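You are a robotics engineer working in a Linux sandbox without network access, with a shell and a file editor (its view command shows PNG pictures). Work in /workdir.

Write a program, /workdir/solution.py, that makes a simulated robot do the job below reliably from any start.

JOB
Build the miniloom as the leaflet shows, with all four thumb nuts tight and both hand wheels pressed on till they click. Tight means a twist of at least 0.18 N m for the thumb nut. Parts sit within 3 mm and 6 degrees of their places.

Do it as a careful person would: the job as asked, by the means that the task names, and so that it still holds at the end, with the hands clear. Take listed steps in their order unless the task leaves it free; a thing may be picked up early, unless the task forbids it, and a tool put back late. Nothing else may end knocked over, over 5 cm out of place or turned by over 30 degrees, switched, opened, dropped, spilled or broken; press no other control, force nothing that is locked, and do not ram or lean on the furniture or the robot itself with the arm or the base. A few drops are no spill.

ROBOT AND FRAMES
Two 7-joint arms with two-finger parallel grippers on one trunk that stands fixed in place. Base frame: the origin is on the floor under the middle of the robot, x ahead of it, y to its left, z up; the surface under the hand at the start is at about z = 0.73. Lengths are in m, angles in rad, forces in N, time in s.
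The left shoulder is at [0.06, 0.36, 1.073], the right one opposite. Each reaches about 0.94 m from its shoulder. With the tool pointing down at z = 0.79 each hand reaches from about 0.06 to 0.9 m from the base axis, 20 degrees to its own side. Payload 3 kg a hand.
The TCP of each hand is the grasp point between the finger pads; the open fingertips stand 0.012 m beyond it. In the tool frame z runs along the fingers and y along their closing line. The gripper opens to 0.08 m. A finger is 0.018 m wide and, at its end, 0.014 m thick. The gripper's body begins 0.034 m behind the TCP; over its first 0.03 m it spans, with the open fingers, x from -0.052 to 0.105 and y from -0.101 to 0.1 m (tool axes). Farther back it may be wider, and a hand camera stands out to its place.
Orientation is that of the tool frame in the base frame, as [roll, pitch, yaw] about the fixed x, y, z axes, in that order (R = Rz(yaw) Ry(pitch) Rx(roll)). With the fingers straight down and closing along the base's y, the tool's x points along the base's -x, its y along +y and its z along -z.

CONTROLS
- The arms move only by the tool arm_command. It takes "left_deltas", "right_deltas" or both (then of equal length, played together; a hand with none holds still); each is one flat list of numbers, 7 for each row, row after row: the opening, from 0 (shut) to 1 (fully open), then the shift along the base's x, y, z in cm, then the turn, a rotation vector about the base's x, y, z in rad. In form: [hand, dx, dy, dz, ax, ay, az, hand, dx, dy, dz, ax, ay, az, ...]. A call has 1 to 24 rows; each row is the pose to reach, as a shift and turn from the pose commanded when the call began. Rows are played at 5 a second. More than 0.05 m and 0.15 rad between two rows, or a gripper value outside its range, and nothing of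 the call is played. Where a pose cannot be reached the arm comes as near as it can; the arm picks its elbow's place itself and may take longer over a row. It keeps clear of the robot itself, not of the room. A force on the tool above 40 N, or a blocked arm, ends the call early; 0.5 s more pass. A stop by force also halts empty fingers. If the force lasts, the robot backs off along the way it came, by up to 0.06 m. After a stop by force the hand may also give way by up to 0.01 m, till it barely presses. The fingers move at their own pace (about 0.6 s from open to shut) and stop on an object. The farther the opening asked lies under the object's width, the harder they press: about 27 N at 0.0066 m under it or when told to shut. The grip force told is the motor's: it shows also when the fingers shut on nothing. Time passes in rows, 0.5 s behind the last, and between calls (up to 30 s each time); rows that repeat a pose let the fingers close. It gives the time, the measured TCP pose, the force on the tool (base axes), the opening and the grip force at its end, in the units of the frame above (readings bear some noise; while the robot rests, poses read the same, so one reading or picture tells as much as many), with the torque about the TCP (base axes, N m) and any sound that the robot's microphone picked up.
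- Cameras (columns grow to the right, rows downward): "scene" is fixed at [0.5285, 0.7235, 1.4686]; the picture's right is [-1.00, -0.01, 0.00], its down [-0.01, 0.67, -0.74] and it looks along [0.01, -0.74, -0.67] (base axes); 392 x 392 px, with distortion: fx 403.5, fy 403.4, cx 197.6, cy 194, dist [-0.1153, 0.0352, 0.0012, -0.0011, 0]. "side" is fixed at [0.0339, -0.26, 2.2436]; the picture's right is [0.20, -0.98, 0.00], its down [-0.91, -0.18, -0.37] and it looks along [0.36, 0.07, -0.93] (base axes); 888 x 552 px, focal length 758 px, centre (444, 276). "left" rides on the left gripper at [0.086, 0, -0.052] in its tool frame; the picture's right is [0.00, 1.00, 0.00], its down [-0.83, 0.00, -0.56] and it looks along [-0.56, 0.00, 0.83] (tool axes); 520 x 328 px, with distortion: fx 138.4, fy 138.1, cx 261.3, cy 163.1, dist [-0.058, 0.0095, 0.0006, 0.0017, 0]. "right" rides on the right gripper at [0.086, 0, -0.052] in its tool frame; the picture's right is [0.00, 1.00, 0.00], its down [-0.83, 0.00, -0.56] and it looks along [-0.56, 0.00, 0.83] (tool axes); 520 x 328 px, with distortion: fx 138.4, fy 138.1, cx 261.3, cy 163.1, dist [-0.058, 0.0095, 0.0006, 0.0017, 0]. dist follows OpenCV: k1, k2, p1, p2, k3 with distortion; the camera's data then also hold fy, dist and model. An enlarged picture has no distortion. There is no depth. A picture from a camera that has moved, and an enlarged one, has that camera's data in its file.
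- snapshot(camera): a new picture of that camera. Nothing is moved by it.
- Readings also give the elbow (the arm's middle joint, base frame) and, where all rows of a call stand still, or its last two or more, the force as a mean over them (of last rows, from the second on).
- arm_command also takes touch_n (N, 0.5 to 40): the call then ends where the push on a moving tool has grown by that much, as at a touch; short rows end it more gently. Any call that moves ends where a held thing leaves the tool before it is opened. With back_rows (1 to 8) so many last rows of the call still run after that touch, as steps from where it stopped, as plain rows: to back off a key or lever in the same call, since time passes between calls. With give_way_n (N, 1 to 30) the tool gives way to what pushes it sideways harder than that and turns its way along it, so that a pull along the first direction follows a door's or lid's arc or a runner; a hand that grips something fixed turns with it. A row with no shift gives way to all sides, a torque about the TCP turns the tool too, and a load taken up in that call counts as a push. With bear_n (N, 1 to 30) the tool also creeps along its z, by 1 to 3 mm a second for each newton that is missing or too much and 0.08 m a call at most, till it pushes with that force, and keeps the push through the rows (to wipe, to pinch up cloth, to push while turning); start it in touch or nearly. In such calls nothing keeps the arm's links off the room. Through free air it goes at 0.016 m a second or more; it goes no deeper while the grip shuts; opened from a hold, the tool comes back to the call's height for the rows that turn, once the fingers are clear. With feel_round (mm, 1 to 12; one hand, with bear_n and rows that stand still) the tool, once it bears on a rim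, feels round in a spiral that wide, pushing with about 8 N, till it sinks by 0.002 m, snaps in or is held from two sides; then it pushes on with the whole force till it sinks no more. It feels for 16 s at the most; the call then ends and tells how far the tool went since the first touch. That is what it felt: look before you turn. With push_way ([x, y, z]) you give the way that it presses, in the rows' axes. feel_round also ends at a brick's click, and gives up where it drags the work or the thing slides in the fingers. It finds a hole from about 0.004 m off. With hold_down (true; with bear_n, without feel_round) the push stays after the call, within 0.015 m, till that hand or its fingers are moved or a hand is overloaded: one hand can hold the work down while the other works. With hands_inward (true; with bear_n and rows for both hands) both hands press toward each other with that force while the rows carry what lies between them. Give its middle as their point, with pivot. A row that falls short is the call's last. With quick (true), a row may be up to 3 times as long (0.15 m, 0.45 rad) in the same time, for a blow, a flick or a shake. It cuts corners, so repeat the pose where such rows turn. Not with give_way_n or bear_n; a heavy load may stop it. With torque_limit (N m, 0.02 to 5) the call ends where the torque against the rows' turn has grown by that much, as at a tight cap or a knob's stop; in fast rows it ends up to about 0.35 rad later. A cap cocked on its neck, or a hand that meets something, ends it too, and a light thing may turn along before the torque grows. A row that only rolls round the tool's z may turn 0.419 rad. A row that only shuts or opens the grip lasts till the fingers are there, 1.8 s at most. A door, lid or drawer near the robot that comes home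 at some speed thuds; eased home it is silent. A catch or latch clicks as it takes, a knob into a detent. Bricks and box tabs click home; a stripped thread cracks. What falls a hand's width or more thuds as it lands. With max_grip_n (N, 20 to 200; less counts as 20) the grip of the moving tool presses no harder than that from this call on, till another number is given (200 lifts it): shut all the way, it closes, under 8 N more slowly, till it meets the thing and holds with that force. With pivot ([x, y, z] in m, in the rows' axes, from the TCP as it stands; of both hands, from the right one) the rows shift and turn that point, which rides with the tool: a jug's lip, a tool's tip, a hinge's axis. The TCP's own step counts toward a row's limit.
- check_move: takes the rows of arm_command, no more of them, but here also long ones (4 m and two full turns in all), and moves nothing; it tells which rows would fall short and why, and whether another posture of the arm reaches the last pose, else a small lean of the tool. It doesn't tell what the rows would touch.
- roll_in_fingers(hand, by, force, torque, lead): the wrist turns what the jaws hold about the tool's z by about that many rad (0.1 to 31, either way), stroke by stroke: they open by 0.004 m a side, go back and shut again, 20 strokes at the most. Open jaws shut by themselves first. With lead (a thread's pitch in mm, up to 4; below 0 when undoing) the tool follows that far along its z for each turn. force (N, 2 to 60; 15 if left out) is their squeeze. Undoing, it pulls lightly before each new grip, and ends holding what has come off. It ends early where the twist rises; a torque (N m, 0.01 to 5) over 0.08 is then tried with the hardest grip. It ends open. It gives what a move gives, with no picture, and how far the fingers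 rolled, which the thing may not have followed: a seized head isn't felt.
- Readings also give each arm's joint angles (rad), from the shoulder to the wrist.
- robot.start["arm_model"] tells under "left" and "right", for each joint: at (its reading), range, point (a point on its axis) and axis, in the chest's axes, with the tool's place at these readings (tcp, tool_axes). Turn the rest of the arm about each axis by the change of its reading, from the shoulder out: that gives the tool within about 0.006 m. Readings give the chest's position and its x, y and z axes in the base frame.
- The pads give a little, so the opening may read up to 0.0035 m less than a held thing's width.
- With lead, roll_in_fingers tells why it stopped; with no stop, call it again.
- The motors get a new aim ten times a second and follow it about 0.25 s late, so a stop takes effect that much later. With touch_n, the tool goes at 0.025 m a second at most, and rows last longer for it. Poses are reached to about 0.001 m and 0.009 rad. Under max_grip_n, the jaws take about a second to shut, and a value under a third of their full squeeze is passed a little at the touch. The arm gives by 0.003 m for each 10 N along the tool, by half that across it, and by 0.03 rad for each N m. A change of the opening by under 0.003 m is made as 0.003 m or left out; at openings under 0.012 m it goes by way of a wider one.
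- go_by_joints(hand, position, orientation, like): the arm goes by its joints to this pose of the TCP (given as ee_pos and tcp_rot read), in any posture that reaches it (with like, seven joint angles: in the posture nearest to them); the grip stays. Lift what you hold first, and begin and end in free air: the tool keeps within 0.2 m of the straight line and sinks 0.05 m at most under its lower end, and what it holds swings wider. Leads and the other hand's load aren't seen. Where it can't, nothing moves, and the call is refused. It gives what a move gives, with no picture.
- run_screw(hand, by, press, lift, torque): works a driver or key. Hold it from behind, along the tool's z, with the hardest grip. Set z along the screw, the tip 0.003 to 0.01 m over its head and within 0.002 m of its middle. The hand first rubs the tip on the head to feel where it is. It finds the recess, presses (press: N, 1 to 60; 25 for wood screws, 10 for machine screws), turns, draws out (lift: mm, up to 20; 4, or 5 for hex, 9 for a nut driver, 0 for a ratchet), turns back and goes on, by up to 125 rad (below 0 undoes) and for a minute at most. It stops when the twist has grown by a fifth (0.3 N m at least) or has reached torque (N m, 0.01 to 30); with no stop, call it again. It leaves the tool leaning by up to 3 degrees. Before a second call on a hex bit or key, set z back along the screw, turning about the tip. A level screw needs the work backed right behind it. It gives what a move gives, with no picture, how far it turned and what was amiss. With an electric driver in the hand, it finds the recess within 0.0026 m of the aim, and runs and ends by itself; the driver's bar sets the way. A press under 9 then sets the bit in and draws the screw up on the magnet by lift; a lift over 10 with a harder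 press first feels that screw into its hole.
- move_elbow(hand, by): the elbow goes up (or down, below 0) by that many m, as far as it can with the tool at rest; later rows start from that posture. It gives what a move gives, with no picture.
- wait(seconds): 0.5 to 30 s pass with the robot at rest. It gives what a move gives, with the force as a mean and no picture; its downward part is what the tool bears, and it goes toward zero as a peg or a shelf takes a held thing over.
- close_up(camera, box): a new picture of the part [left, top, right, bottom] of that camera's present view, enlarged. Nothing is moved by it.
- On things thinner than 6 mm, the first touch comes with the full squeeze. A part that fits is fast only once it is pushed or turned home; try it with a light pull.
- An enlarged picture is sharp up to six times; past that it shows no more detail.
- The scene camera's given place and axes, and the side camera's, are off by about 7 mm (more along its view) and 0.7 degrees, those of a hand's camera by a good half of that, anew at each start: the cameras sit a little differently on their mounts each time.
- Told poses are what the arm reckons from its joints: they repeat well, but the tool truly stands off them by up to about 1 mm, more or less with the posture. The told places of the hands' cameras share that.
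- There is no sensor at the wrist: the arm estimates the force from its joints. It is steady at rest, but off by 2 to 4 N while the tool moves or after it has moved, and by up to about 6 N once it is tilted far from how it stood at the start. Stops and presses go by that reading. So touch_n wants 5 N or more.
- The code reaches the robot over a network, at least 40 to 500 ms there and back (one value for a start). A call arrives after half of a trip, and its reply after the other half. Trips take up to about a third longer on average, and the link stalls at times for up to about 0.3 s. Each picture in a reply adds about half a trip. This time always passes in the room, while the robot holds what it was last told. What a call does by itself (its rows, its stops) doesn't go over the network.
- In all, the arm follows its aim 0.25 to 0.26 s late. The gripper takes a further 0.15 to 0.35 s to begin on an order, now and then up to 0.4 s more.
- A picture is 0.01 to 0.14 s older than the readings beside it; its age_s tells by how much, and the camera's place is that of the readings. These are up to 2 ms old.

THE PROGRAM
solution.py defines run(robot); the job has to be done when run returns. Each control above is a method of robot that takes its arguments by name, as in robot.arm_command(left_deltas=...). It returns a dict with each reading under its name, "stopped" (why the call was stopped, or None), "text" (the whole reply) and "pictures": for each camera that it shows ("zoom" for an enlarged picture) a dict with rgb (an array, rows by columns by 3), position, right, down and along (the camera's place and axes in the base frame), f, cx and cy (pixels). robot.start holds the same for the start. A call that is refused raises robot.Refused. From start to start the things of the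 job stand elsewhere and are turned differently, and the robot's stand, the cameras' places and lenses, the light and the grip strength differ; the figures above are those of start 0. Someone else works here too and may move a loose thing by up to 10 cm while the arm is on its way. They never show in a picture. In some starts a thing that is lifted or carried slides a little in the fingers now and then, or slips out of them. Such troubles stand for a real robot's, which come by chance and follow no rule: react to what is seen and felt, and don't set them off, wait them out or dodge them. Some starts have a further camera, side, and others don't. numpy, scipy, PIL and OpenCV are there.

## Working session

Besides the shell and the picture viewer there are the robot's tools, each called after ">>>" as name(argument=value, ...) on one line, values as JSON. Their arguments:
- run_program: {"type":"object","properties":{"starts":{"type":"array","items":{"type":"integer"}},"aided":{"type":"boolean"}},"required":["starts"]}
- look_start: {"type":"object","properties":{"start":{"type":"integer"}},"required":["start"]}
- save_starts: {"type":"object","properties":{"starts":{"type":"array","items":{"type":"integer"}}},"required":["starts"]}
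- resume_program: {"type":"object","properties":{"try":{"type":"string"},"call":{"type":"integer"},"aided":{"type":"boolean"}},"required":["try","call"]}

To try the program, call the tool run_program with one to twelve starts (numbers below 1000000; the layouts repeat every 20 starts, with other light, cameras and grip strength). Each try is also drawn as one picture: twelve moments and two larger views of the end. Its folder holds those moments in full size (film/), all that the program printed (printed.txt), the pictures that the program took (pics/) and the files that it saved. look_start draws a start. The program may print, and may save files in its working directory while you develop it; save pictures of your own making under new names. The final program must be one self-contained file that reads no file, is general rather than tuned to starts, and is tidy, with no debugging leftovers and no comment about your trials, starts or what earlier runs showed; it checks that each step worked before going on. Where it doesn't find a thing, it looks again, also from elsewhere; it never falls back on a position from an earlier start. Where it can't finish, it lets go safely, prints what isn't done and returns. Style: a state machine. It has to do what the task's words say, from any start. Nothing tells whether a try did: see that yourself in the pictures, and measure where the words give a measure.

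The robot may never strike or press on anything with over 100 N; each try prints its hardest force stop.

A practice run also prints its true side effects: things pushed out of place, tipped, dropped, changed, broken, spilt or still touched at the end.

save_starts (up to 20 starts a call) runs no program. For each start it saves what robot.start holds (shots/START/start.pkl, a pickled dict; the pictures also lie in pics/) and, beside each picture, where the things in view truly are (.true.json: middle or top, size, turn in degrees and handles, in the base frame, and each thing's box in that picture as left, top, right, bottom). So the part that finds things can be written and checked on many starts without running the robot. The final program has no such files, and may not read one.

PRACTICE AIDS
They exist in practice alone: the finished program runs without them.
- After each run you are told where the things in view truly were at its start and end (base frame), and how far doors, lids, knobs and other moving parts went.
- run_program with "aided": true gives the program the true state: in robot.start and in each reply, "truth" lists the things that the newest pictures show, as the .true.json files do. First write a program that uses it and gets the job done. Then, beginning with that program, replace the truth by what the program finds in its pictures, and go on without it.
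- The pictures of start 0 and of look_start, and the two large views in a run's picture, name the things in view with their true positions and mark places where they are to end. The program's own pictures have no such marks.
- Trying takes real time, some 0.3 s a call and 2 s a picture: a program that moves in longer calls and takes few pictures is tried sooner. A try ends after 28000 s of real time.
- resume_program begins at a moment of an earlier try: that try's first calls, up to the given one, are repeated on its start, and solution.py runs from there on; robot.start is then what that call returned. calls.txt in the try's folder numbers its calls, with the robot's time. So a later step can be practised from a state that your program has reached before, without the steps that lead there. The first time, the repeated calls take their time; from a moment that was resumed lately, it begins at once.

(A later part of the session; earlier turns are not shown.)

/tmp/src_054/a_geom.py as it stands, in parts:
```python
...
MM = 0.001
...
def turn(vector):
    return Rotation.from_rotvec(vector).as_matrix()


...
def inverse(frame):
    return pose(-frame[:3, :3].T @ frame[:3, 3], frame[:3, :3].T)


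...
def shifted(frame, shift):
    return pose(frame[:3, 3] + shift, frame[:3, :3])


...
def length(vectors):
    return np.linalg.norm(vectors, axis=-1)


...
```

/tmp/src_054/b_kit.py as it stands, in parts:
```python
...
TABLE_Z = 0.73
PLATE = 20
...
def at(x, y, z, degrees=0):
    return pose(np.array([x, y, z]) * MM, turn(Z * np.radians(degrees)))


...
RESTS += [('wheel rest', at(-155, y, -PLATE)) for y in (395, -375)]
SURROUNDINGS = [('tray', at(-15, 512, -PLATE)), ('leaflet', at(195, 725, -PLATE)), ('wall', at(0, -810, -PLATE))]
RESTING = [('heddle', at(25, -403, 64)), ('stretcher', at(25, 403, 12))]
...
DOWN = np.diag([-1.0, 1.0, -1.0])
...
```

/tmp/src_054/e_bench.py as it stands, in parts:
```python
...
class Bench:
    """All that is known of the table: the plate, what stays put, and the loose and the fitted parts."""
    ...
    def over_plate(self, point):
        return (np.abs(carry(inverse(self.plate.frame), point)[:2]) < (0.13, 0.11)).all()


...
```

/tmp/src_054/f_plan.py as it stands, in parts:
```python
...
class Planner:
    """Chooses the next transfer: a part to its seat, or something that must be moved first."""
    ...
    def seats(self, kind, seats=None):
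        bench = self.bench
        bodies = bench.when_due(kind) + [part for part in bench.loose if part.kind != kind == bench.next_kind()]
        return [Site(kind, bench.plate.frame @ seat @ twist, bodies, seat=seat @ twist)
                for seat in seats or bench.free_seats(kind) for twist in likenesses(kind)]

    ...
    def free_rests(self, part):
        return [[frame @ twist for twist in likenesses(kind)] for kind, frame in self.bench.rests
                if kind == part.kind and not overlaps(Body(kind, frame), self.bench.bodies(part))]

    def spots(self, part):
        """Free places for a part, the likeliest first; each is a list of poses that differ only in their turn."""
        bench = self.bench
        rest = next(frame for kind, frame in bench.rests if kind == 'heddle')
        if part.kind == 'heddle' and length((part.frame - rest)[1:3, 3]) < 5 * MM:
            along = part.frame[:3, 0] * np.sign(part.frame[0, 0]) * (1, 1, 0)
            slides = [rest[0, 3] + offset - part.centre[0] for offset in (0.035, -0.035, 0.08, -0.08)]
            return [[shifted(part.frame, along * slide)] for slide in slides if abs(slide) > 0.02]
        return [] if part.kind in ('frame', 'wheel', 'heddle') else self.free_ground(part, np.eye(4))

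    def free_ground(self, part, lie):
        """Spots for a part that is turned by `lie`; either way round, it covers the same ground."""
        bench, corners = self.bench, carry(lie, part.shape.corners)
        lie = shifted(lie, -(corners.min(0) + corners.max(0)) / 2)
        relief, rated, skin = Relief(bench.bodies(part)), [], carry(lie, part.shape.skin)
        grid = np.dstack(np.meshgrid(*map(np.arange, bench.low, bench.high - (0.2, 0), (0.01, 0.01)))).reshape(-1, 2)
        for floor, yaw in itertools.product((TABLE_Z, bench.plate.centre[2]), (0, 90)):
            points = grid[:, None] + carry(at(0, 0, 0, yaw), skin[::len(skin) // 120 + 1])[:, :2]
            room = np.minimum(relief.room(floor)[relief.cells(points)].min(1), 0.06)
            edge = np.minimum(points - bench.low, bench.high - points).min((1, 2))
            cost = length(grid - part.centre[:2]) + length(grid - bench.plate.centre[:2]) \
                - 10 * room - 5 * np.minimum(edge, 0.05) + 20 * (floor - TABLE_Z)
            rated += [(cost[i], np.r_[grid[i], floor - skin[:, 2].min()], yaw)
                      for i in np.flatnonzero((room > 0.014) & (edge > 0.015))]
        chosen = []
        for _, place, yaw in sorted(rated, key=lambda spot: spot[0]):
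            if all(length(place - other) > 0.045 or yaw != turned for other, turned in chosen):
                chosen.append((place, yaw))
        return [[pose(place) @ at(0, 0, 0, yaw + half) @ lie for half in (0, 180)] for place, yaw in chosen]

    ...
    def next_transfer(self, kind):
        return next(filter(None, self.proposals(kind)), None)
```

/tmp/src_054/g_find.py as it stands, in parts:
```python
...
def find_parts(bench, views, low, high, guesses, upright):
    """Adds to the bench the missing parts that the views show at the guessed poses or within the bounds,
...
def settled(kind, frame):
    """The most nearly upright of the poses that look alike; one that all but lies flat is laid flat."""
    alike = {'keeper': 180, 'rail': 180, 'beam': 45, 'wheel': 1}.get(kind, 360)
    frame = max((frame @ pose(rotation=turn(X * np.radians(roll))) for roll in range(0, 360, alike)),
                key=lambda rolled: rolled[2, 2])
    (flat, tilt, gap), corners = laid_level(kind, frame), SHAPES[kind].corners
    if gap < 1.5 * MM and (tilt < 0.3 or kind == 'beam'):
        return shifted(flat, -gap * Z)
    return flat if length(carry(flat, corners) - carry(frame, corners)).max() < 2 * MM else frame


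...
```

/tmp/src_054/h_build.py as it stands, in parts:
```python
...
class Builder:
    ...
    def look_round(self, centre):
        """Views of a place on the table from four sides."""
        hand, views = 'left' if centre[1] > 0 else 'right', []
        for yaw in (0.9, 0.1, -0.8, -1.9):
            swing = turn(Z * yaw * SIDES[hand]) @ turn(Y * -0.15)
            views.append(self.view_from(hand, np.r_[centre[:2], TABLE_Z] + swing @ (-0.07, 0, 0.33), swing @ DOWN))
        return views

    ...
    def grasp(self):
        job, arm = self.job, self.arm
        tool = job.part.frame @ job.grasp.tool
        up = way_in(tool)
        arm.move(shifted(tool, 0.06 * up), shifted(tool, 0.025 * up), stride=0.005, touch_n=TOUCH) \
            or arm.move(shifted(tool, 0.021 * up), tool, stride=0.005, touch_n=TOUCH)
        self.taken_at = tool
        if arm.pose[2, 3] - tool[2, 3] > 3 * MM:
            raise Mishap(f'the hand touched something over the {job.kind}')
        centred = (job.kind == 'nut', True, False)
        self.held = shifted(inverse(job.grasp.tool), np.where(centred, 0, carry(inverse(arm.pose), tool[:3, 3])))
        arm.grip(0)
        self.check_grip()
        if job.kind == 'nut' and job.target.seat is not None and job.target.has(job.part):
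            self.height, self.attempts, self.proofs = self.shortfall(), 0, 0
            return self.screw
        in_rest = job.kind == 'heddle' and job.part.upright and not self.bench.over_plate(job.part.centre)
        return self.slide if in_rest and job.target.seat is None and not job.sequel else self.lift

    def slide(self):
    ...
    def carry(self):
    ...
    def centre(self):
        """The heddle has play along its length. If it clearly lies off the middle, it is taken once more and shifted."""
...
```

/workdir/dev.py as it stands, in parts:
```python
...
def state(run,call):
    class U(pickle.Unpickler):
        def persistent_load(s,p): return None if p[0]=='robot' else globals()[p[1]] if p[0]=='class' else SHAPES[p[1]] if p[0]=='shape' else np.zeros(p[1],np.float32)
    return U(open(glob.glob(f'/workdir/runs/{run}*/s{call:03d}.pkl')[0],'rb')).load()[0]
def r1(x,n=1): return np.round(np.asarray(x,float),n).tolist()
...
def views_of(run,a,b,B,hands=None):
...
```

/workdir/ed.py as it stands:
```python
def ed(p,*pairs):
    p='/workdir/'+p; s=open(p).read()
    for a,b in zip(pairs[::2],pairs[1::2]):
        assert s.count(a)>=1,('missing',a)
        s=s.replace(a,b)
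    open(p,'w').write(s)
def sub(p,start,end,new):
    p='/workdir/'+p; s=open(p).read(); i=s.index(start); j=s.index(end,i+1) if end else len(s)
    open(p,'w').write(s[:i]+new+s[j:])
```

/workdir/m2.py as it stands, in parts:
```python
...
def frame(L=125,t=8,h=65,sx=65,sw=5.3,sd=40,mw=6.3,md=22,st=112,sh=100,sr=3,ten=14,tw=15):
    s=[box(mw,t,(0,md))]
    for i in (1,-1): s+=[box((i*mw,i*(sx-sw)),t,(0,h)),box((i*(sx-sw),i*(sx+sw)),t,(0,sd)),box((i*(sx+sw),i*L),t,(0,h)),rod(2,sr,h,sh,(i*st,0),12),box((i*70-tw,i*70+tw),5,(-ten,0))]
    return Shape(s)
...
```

```bash
cd /workdir && python3 - <<'E'
from ed import *
ed('src/b_kit.py',"('wall', at(0, -810, -PLATE))","('wall', at(0, -775, -PLATE))")
ed('src/h_build.py',
'''        """Views of a place on the table from four sides."""
        hand, views = 'left' if centre[1] > 0 else 'right', []
''',
'''        """Views of a place on the table from four sides, well clear of the wall."""
        hand, views = 'left' if centre[1] > 0 else 'right', []
        below = np.array([centre[0], max(centre[1], self.bench.low[1] + 0.17), TABLE_Z])
''',
'np.r_[centre[:2], TABLE_Z] + swing @ (-0.07, 0, 0.33), swing @ DOWN))','below + swing @ (-0.07, 0, 0.33), swing @ DOWN))',
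'''        in_rest = job.kind == 'heddle' and job.part.upright and not self.bench.over_plate(job.part.centre)
        return self.slide if in_rest and job.target.seat is None and not job.sequel else self.lift
''',
'''        in_line = length(carry(inverse(job.part.frame), job.target.frame[:3, 3])[1:]) < 8 * MM
        return self.slide if job.kind == 'heddle' and job.part.upright and in_line and job.target.seat is None else self.lift
''')
sub('src/f_plan.py','''        bench = self.bench
        rest = next(''','''
    def free_ground''','''        if part.kind != 'heddle':
            return [] if part.kind in ('frame', 'wheel') else self.free_ground(part, np.eye(4))
        rest = next(frame for kind, frame in self.bench.rests if kind == 'heddle')
        if not part.upright or length((part.frame - rest)[1:3, 3]) > 5 * MM:
            return [[shifted(frame, offset * X) for frame in alike]
                    for alike in self.free_rests(part) for offset in (0, 0.035)]
        along = part.frame[:3, 0] * np.sign(part.frame[0, 0]) * (1, 1, 0)
        slides = [rest[0, 3] + offset - part.centre[0] for offset in (0.035, -0.035, 0.08, -0.08)]
        return [[shifted(part.frame, along * slide)] for slide in slides if abs(slide) > 0.02]
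''')
ed('src/f_plan.py','''        """Free places for a part, the likeliest first; each is a list of poses that differ only in their turn."""
''','''        """Free places for a part, the likeliest first; each is a list of poses that differ only in their turn.
        The heddle is slid along in its rest, or stood in it anew."""
''')
ed('src/g_find.py',
'''    """The most nearly upright of the poses that look alike; one that all but lies flat is laid flat."""''',
'''    """The most nearly upright of the poses that look alike; one that all but lies flat is laid flat.
    The heddle can stay leaning in its rest."""''',
'''    if gap < 1.5 * MM and (tilt < 0.3 or kind == 'beam'):
''','''    leans = kind == 'heddle' and flat[2, 2] > 0.9 and tilt > 0.06
    if gap < 1.5 * MM and (tilt < 0.3 or kind == 'beam') and not leans:
''')
E
./build.sh; python3 lint.py
cat > /tmp/l.py <<'E'
from dev import *
B=state('054_start487',785); b=Bench(B.bench.origin); b.plate,b.loose,b.fitted=B.bench.plate,B.bench.loose,B.bench.fitted; b.fixed+= [x for x in B.bench.fixed if x.kind=='leaflet'][1:]
V=views_of('054_start487',785,797,B); c=B.leads[0]
for up in (False,True): print(find_parts(b,V,c[:2]-.28,c[:2]+.28,B.guesses+b.rests,up),[(p.kind,r1(p.centre*1e3,0),r1(p.frame[2,:3],2)) for p in b.loose])
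T=Planner(b).next_transfer('wheel'); print(T and (T.hand,T.kind,T.cost,r1((T.target.frame[:3,3]-b.origin[:3,3])*1e3),r1(T.grasp.tool*1e3,0)))
if T:
    T.part.frame=T.target.frame; T=Planner(b).next_transfer('wheel'); print(T and (T.hand,T.kind,T.cost,T.target.seat is not None))
E
python3 /tmp/l.py; cat t_plan.py tp.sh
```

```text
undefined set() unused set()
self? set() long [] 2329
[array([ 0.35119573, -0.43927384,  0.81497241])] [('block', [393.0, -324.0, 739.0], [0.0, -0.0, 1.0]), ('block', [303.0, 233.0, 739.0], [0.0, 0.0, 1.0]), ('wheel', [250.0, -426.0, 761.0], [0.0, 0.0, 1.0])]
[array([ 0.34926493, -0.4206608 ,  0.812     ])] [('block', [393.0, -324.0, 739.0], [0.0, -0.0, 1.0]), ('block', [303.0, 233.0, 739.0], [0.0, 0.0, 1.0]), ('wheel', [250.0, -426.0, 761.0], [0.0, 0.0, 1.0])]
('right', 'wheel', np.float64(2.683048866305186), [-67.1, -106.6, 46.4], [[799.0, -0.0, -602.0, 9.0], [-0.0, -1000.0, 0.0, 0.0], [-602.0, 0.0, -799.0, 4.0], [0.0, 0.0, 0.0, 1000.0]])
('right', 'wheel', np.float64(3.0242297551609916), True)
from t_col import *
from tr import truth
import time
def bench_of(s):
    T=truth(s); c=np.mean([t['centre'] for t in T if t['name']=='side frame'],0)
    b=Bench(pose((c[0]-.025,c[1],.75))); b.fixed.append(Body('leaflet',b.origin@at(200,0,-20)))
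    b.loose=[Body(k,b.origin@p) for k,p in RESTING]+[Body(*true_pose(t)) for t in T if KN.get(t['name']) not in (None,'frame','wheel','heddle')]
    return b
def simulate(b,s):
    P=Planner(b); out=[]; t=time.time()
    for i in range(32):
        k=b.next_kind()
        if not k: break
        if not any(p.kind==k for p in b.loose):
            st=b.free_seats(k)[0]; b.fitted.append(Body(k,b.plate.frame@st,st)); continue
        j=P.next_transfer(k)
        if not j: out.append('STUCK '+k); break
        g=j.grasp.tool; pitch=np.degrees(np.arcsin(g[2,0])); mid=inverse(g)[0,3]*1e3
        d=f"{j.hand[0].upper()}{j.kind[:3]}"+(f"({mid:.0f},{pitch:.0f}){j.cost:.1f}" if j.cost>2.5 or j.target.seat is None else '')
        j.part.frame=j.target.frame
        if j.target.seat is None: d='*'+d+str(np.round((j.part.centre-b.plate.centre)[:2]*1e3).astype(int).tolist())
        else: j.part.seat=j.target.seat; b.loose.remove(j.part); b.fitted.append(j.part)
        out.append(d)
    print(s,f'{time.time()-t:.0f}s',*out,flush=True)
if __name__=='__main__':
    for s in sys.argv[1:] or range(20): simulate(bench_of(s),s)
export OMP_NUM_THREADS=1 OPENBLAS_NUM_THREADS=1; (timeout 500 python3 t_plan.py $(seq 0 9) > /tmp/a 2>&1 &  timeout 500 python3 t_plan.py $(seq 10 19) >/tmp/b 2>&1; wait); cat /tmp/a /tmp/b
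```

```bash
cd /workdir && n=$(grep -n "approach == .* block .* to \[.*, 7[5-8].0\]" runs/054_start442/log.txt | head -1 | cut -d: -f1); sed -n "$n,\$p" runs/054_start442/log.txt | grep -v "reach:\|unbend\| plan \| carry\| lift " | sed 's/ q \[.*//; s/the commanded pose.*//; s/stopped in row//' | cut -c1-150 | head -170
```

```text
966 t2300 r3164 approach == left block mid -7 pitch 15 cost 2.6 from [-162.0, -17.0, -11.0] to [-2.0, 95.0, 76.0] 
972 t2316 r3171 inspect 
   locate block [0.89, 0.95, 0.79] [-0.9, 0.4, -0.4, 0.0, 0.0, -17.5]
974 t2316 r3173 grasp 
978 t2329 r3181 sight short -67.8 err [-163.4, -108.5, 0.0, -7.7, -1.7, -1871.7] F [-0.7, 2.8, -1.0] w 36.0
   held [0.86, 0.76] 93 [0.6, -0.6, 0.3, 0.3, -0.3, -0.0]
   loom [0.93, 0.9] 380 [-0.2, 4.1, -0.3, -0.8, -0.5, 17.8]
981 t2336 r3189 align short 31.9 err [-0.9, 2.0, 0.0, -3.3, -0.9, 8.1] F [-0.1, 0.4, 0.3] w 36.0
   held [0.98, 0.96] 104 [-0.1, -0.0, -0.2, 0.3, -1.3, -0.1]
   loom [0.93, 0.9] 577 [-0.3, 4.4, -0.2, 1.3, -0.7, 16.4]
984 t2341 r3194 insert short 11.8 err [0.2, -0.2, 0.0, 6.3, -2.1, 0.2] F [-0.7, 0.3, 0.7] w 36.0
985 t2344 r3200 release short -0.4 err [-0.5, -0.4, 0.0, -1.8, 2.7, 0.5] F [0.2, -1.5, 3.9] w 36.0
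987 t2349 r3207 check 
   loom [0.85, 0.77] 507 [-0.7, 4.6, 0.2, -0.9, -0.8, 17.2]
   locate block [0.78, 0.99, 0.19] [-0.1, 0.4, -0.0, -0.0, 0.0, -10.9]
988 t2349 r3208 approach == right heddle mid -25 pitch 0 cost 0.6 from [105.0, -403.0, 65.0] to [-1.0, 5.0, 132.0] 
993 t2362 r3213 inspect 
   locate heddle [0.73, 0.95, 0.85] [0.6, -0.1, 0.1, -0.0, 0.0, 1.0]
994 t2362 r3214 grasp 
   stop:  6 (right hand): the held thing left the tool; 
      at [81.4, -383.4, -46.7]
998 t2373 r3220 recover 
1000 t2377 r3221 search 
   cand heddle False [0.9, 0.92, 0.88] [612.0, -538.0, 815.0] [0.0, -0.0, 1.0]
   MISSING [] 0
1008 t2392 r3231 approach == right heddle mid -45 pitch 0 cost 1.0 from [107.0, -403.0, 65.0] to [-1.0, 5.0, 132.0] 
1012 t2402 r3235 inspect 
   locate heddle [0.72, 0.93, 0.83] [0.0, -0.2, 0.0, -0.0, 0.0, -1.6]
1013 t2402 r3236 grasp 
1017 t2413 r3242 sight short -47.2 err [62.2, -363.1, 0.0, -3.8, 2.6, -1589.6] F [0.1, 0.3, -2.4] w 7.4
   held [0.72, 0.4] 124 [-0.4, 0.1, -0.2, 0.2, 1.7, 0.4]
   loom [0.82, 0.76] 442 [-0.2, 5.6, -0.7, 0.5, -1.8, 16.2]
1020 t2420 r3251 align short 101.3 err [-1.0, -0.7, 0.0, -0.1, -1.0, -0.8] F [-0.4, 0.0, -2.1] w 7.4
   held [0.83, 0.81] 126 [2.4, 0.8, 3.1, 24.8, 76.7, -15.3]
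   loom [0.85, 0.77] 918 [-0.3, 5.8, -0.8, 0.8, -1.9, 16.8]
   held [0.65, 0.64] 185 [18.5, 0.5, 1.8, 18.4, 57.6, -12.5]
   loom [0.86, 0.78] 1381 [-0.3, 5.8, -0.9, 0.9, -1.8, 16.9]
   held [0.68, 0.65] 135 [0.1, -0.4, -1.6, 1.5, -54.7, -4.5]
   loom [0.88, 0.81] 1882 [-0.3, 5.8, -0.8, 1.1, -2.0, 16.8]
1027 t2437 r3268 insert short 80.3 err [0.4, -0.1, 0.0, 3.4, -1.8, -6.0] F [-0.4, 0.4, -2.3] w 7.4
1029 t2444 r3289 align short 20.5 err [-0.7, 0.8, 0.0, 9.5, 3.1, 3.5] F [0.2, -1.0, 0.5] w 7.7
   loom [0.89, 0.83] 2325 [-0.3, 5.8, -0.7, 1.4, -2.2, 16.7]
1032 t2448 r3308 insert short 16.4 err [0.3, -0.1, 0.0, -3.0, -4.4, -4.1] F [0.6, -0.9, -0.4] w 7.7
1033 t2452 r3320 release short -2.8 err [0.3, -0.1, 0.0, -8.9, -2.3, -3.9] F [-0.5, 0.8, 1.7] w 7.7
1035 t2456 r3325 centre 
   loom [0.86, 0.79] 551 [-0.3, 5.6, -0.6, 0.4, -1.7, 16.4]
1036 t2456 r3326 check 
   loom [0.85, 0.78] 554 [-0.2, 5.6, -0.6, 0.4, -1.6, 16.4]
   locate block [0.66, 0.93, 0.12] [-0.1, 0.0, -0.0, 0.0, 0.0, 4.9]
   locate block [-0.09, 0.08, -0.51] [-0.0, 0.5, 0.0, -0.0, -0.0, 31.7]
   locate heddle [0.31, 0.49, 0.14] [-0.2, 0.5, 0.0, -0.0, -0.0, 2.5]
   loom [0.81, 0.8] 1988 [0.1, 5.4, -0.6, 1.2, -0.8, 16.3]
   locate block [0.26, 0.48, -0.28] [1.1, -0.7, -0.0, 0.0, 0.0, -37.2]
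   locate heddle [0.39, 0.44, 0.3] [-0.3, -0.5, 0.0, -0.0, 0.0, 3.8]
1045 t2476 r3339 search 
   loom [0.82, 0.8] 1756 [0.1, 5.0, -0.1, 0.9, -2.4, 16.5]
   cand heddle False [0.48, 0.87, 0.66] [604.0, -168.0, 968.0] [-0.99, 0.09, 0.06]
   cand block False [0.84, 0.94, 0.55] [383.0, 96.0, 738.0] [0.0, -1.0, 0.0]
   MISSING ['heddle'] 1
1054 t2496 r3365 search 
   loom [0.83, 0.79] 2114 [-0.2, 5.4, -0.5, 0.9, -1.6, 17.2]
   cand heddle False [0.44, 0.51, 0.29] [504.0, -132.0, 800.0] [0.0, 0.0, -1.0]
   cand heddle False [0.41, 0.54, 0.03] [494.0, -85.0, 895.0] [0.98, -0.19, 0.01]
   cand heddle False [0.44, 0.4, 0.74] [282.0, -425.0, 730.0] [0.0, 0.0, -1.0]
   cand heddle False [0.49, 0.58, 0.53] [293.0, -384.0, 756.0] [-0.25, -0.42, -0.87]
   cand heddle False [0.44, 0.51, 0.29] [504.0, -132.0, 800.0] [0.0, 0.0, -1.0]
   cand heddle False [0.41, 0.54, 0.03] [494.0, -85.0, 895.0] [0.98, -0.19, 0.01]
   cand heddle False [0.44, 0.4, 0.74] [282.0, -425.0, 730.0] [0.0, 0.0, -1.0]
   cand heddle False [0.49, 0.58, 0.53] [293.0, -384.0, 756.0] [-0.25, -0.42, -0.87]
   cand heddle True [0.41, 0.47, 0.29] [504.0, -130.0, 882.0] [-0.0, 0.0, 1.0]
   cand heddle True [0.41, 0.34, 0.74] [282.0, -397.0, 812.0] [-0.0, 0.0, 1.0]
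   cand heddle True [0.41, 0.47, 0.29] [504.0, -130.0, 882.0] [-0.0, 0.0, 1.0]
   cand heddle True [0.41, 0.34, 0.74] [282.0, -397.0, 812.0] [-0.0, 0.0, 1.0]
   MISSING ['heddle'] 1
1063 t2531 r3397 search 
   cand heddle False [0.42, 0.56, 0.06] [508.0, -126.0, 799.0] [-0.0, 0.0, -1.0]
   cand heddle False [0.41, 0.43, 0.73] [281.0, -617.0, 832.0] [1.0, -0.0, -0.0]
   cand heddle False [0.6, 0.64, 0.63] [469.0, -79.0, 879.0] [-0.06, 0.55, 0.83]
   cand heddle False [0.42, 0.56, 0.06] [508.0, -126.0, 799.0] [-0.0, 0.0, -1.0]
   cand heddle False [0.41, 0.43, 0.73] [281.0, -617.0, 832.0] [1.0, -0.0, -0.0]
   cand heddle False [0.6, 0.64, 0.63] [469.0, -79.0, 879.0] [-0.06, 0.55, 0.83]
   cand heddle True [0.48, 0.62, 0.36] [282.0, -37.0, 812.0] [-0.0, 0.0, 1.0]
   cand heddle True [0.48, 0.62, 0.36] [282.0, -37.0, 812.0] [-0.0, 0.0, 1.0]
   MISSING ['heddle'] 2
1073 t2570 r3430 search 
   loom [0.73, 0.68] 2092 [-0.0, 5.1, -0.1, 0.3, -2.3, 18.0]
   cand heddle False [0.41, 0.5, 0.25] [503.0, -128.0, 882.0] [0.0, 0.0, 1.0]
   cand heddle False [0.57, 0.59, 0.61] [506.0, -99.0, 913.0] [0.99, 0.03, 0.1]
   cand heddle False [0.41, 0.5, 0.25] [503.0, -128.0, 882.0] [0.0, 0.0, 1.0]
   cand heddle False [0.57, 0.59, 0.61] [506.0, -99.0, 913.0] [0.99, 0.03, 0.1]
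   cand heddle True [0.41, 0.5, 0.25] [503.0, -128.0, 882.0] [0.0, 0.0, 1.0]
   cand heddle True [0.54, 0.59, 0.64] [281.0, 241.0, 812.0] [0.0, 0.0, 1.0]
   cand heddle True [0.41, 0.5, 0.25] [503.0, -128.0, 882.0] [0.0, 0.0, 1.0]
   cand heddle True [0.54, 0.59, 0.64] [281.0, 241.0, 812.0] [0.0, 0.0, 1.0]
   MISSING ['heddle'] 2
1083 t2606 r3463 search 
   cand heddle False [0.5, 0.63, 0.16] [507.0, -130.0, 799.0] [0.0, -0.0, -1.0]
   cand heddle False [0.75, 0.78, 0.86] [646.0, -150.0, 784.0] [0.04, 1.0, -0.05]
   cand heddle False [0.51, 0.44, 0.77] [637.0, -156.0, 759.0] [0.04, 0.95, -0.3]
   cand heddle False [0.5, 0.63, 0.16] [507.0, -130.0, 799.0] [0.0, -0.0, -1.0]
   cand heddle False [0.75, 0.78, 0.86] [646.0, -150.0, 784.0] [0.04, 1.0, -0.05]
   MISSING [] 1
1093 t2643 r3487 approach == left block mid 23 pitch -45 cost 3.7 from [-121.0, 230.0, -12.0] to [-2.0, 95.0, 76.0] 
1100 t2666 r3497 inspect 
   locate block [0.97, 0.99, 0.98] [0.4, -0.7, -0.2, -0.0, 0.0, -4.5]
1102 t2666 r3499 grasp 
1106 t2678 r3505 sight short -100.3 err [-83.4, 144.5, 0.0, 914.2, 1575.1, 1560.1] F [-2.7, 4.0, -0.8] w 35.5
   held [0.98, 0.96] 93 [-0.9, -0.4, 0.1, 0.1, -2.3, 0.1]
   loom [0.56, 0.45] 470 [-0.5, 4.6, 0.8, -1.0, -0.5, 17.1]
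1111 t2688 r3521 align short 31.1 err [-0.1, 0.0, 0.0, -0.8, -3.5, 5.9] F [-3.4, 2.3, -0.1] w 35.5
   held [0.99, 0.97] 92 [0.0, 0.0, 0.0, -0.9, -0.8, 2.0]
   loom [0.56, 0.52] 730 [-0.4, 4.6, 0.7, -0.4, -1.0, 16.0]
   stop:  2 (left hand): the force on the tool changed by as much as was asked; 
      at [0.3, -0.6, 17.6]
1114 t2695 r3535 insert short 17.6 err [0.3, -0.6, 0.0, -2.3, 2.9, -8.5] F [-2.5, 2.9, 2.9] w 35.5
   stop:  3 (left hand): the force on the tool changed by as much as was asked; 
      at [-0.3, 0.1, 17.1]
   feel: the left tool went since the first touch: [-0.0008, -0.0022, -0.0015]
1116 t2714 r3607 retry short 15.3 err [-1.1, -2.0, 0.0, 4.7, 1.6, -12.1] F [-1.7, 3.9, 9.0] w 35.5
   held [0.93, 0.79] 92 [0.2, -0.0, 0.1, -0.2, 0.1, 0.3]
   loom [0.6, 0.33] 461 [-0.2, 4.7, 2.4, 0.5, -0.4, 16.4]
1118 t2715 r3614 align short 14.5 err [-1.5, -1.9, 0.0, 1.9, 2.0, 2.9] F [-3.0, 2.0, 0.5] w 35.5
   held [0.99, 0.96] 92 [-0.4, -0.3, -0.2, -0.0, -0.5, 0.3]
   loom [0.51, 0.41] 719 [-0.2, 4.8, 0.7, 0.2, -0.8, 17.2]
   stop:  3 (left hand): the force on the tool changed by as much as was asked; 
      at [-0.4, -0.0, 16.0]
1121 t2722 r3632 insert short 16.0 err [-0.4, -0.0, 0.0, -4.3, -0.8, -0.2] F [-3.2, 3.3, 2.0] w 35.5
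   stop:  3 (left hand): the force on the tool changed by as much as was asked; 
      at [-0.4, 0.4, 15.9]
   feel: the left tool went since the first touch: [-0.0024, -0.001, -0.0008]
   held [0.97, 0.91] 92 [0.1, 0.0, 0.2, -0.1, -0.3, 0.0]
   loom [0.51, 0.41] 458 [-0.4, 4.6, 1.1, -0.8, -2.3, 13.3]
1124 t2741 r3708 retry short 14.4 err [-3.0, -0.3, 0.0, -6.6, -1.6, 13.0] F [-0.4, 0.6, 6.8] w 35.5
   held [0.94, 0.82] 92 [-0.2, 0.1, -0.2, -0.2, 0.3, 0.2]
   loom [0.63, 0.52] 442 [-0.2, 4.8, 0.6, 0.2, -0.4, 16.3]
1126 t2744 r3720 align short 16.9 err [-3.5, -0.0, 0.0, -7.3, -1.6, 0.6] F [-3.3, 3.3, -0.8] w 35.5
   held [0.98, 0.94] 91 [0.2, 0.0, 0.2, -0.1, -0.4, 0.1]
   loom [0.62, 0.59] 719 [-0.2, 5.0, 0.3, 2.7, -0.7, 15.8]
   stop:  3 (left hand): the force on the tool changed by as much as was asked; 
      at [-0.4, 0.4, 15.3]
1129 t2750 r3737 insert short 15.3 err [-0.4, 0.4, 0.0, 0.9, -1.3, 1.1] F [-3.0, 3.5, 1.6] w 35.5
   stop:  3 (left hand): the force on the tool changed by as much as was asked; 
      at [-0.3, 0.8, 15.3]
   feel: the left tool went since the first touch: [-0.0006, 0.0032, -0.0001]
   held [0.96, 0.94] 92 [0.1, -0.0, 0.0, -0.0, 0.4, 0.0]
   loom [0.59, 0.39] 458 [-0.5, 4.4, 2.3, 0.7, -0.7, 16.4]
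1132 t2769 r3816 retry short 13.0 err [-0.6, 4.6, 0.0, -0.9, 1.5, -25.3] F [-7.6, 1.5, 9.2] w 35.5
   held [0.97, 0.92] 92 [-0.0, -0.2, -0.0, 0.2, 0.6, -0.2]
   loom [0.6, 0.33] 456 [-0.5, 4.7, 2.2, 0.5, -0.2, 16.5]
1134 t2772 r3823 align short 16.2 err [1.3, 5.4, 0.0, 1.9, 1.3, 2.6] F [-4.3, 2.0, -0.4] w 35.5
   held [1.0, 0.98] 92 [-0.2, -0.1, -0.2, -0.1, 0.3, 0.3]
   loom [0.68, 0.63] 682 [-0.6, 5.3, 0.0, 4.1, 1.2, 17.8]
   stop:  3 (left hand): the force on the tool changed by as much as was asked; 
      at [-0.2, 0.2, 15.5]
1137 t2779 r3839 insert short 15.5 err [-0.2, 0.2, 0.0, -3.3, -1.9, 2.6] F [-3.0, 2.9, 1.8] w 35.5
   stop:  3 (left hand): the force on the tool changed by as much as was asked; 
      at [-0.2, 0.6, 15.4]
   feel: the left tool went since the first touch: [-0.0009, 0.0034, -0.0001]
   held [0.98, 0.94] 103 [0.2, 0.2, 0.1, -0.5, 0.2, 0.6]
   loom [0.59, 0.41] 455 [-0.5, 4.5, 2.3, 0.8, -0.7, 17.0]
1140 t2798 r3911 retry short 12.9 err [-0.7, 4.8, 0.0, -6.8, 1.2, 4.2] F [-7.3, 0.9, 8.4] w 35.5
1140 t2798 r3911 recover 
1140 t2798 r3911 withdraw 
   loom [0.57, 0.36] 437 [-0.5, 4.5, 2.4, 0.9, -0.7, 17.0]
1141 t2801 r3919 sight short 16.2 err [0.8, 4.9, 0.0, 0.1, 0.7, -3.1] F [-3.7, 2.2, -1.2] w 35.5
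   held [0.95, 0.86] 92 [-0.9, -0.1, -0.3, 0.1, -1.0, -0.1]
   loom [0.58, 0.44] 474 [-0.5, 4.4, 1.0, -0.9, 0.9, 20.1]
1145 t2807 r3929 align short 35.7 err [0.1, -0.2, 0.0, -0.0, -2.1, -2.7] F [-4.3, 2.4, -1.9] w 35.5
   held [0.98, 0.95] 90 [0.9, 0.1, 0.3, -0.1, 1.3, -0.1]
   loom [0.56, 0.51] 733 [-0.4, 4.7, 0.5, 0.6, -0.7, 18.3]
```

```bash
cd /workdir && ls && cat build.sh && wc -l src/*.py solution.py && cat tp.sh
```

```text
__pycache__
build.sh
cm.py
dev.py
ed.py
f.sh
ins.py
lay.py
lg.sh
lib0.py
lint.py
m2.py
meas.py
mont.py
mounts0.pkl
par.sh
pics
plain.py
res.sh
runs
shots
solution.py
src
start0
t_cal.py
t_col.py
t_det.py
t_drop.py
t_fall.py
t_fall2.py
t_find.py
t_flat.py
t_plan.py
t_reg.py
t_surv.py
t_why.py
tp.sh
tr.py
x_a0.py
x_calt.py
x_dev.py
x_drop.py
x_survey.py
x_t.py
#!/bin/bash
cd /workdir; cat src/*.py "$@" > solution.py; python3 -m py_compile solution.py
   184 src/a_geom.py
   110 src/b_kit.py
   201 src/c_vision.py
   158 src/d_arm.py
   134 src/e_bench.py
   474 src/f_plan.py
   363 src/g_find.py
   704 src/h_build.py
  2328 solution.py
  4656 total
export OMP_NUM_THREADS=1 OPENBLAS_NUM_THREADS=1; (timeout 500 python3 t_plan.py $(seq 0 9) > /tmp/a 2>&1 &  timeout 500 python3 t_plan.py $(seq 10 19) >/tmp/b 2>&1; wait); cat /tmp/a /tmp/b
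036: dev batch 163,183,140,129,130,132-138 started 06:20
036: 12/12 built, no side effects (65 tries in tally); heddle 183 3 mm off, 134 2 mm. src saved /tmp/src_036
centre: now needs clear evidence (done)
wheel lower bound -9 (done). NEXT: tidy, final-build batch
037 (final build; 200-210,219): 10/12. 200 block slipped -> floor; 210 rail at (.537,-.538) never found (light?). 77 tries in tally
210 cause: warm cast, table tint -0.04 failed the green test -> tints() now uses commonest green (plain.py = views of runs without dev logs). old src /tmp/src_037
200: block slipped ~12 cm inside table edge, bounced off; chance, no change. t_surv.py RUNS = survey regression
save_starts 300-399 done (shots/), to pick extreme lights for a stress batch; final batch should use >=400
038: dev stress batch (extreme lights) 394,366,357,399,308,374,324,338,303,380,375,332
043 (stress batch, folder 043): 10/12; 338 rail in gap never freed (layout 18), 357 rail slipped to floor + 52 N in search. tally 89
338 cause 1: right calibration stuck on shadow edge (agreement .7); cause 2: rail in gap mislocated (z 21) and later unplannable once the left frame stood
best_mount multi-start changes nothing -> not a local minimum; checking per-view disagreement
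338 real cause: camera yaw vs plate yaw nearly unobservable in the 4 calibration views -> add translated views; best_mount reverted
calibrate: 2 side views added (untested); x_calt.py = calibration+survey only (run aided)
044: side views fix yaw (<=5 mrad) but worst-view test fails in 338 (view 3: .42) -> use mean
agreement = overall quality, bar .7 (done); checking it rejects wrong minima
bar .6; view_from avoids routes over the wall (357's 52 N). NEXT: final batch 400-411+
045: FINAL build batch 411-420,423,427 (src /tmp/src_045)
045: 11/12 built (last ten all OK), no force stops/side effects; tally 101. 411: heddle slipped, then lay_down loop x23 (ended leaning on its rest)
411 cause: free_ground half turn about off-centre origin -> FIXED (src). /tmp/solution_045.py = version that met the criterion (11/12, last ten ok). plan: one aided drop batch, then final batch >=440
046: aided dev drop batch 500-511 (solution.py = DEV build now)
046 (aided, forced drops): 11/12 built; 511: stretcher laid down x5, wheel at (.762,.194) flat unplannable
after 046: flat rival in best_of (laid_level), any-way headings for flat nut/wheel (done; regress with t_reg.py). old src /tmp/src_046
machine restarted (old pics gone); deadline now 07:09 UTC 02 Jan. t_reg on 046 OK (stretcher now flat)
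fish_out prefers spots that lead on (done); t_flat.py RUN tests flat wheels
```

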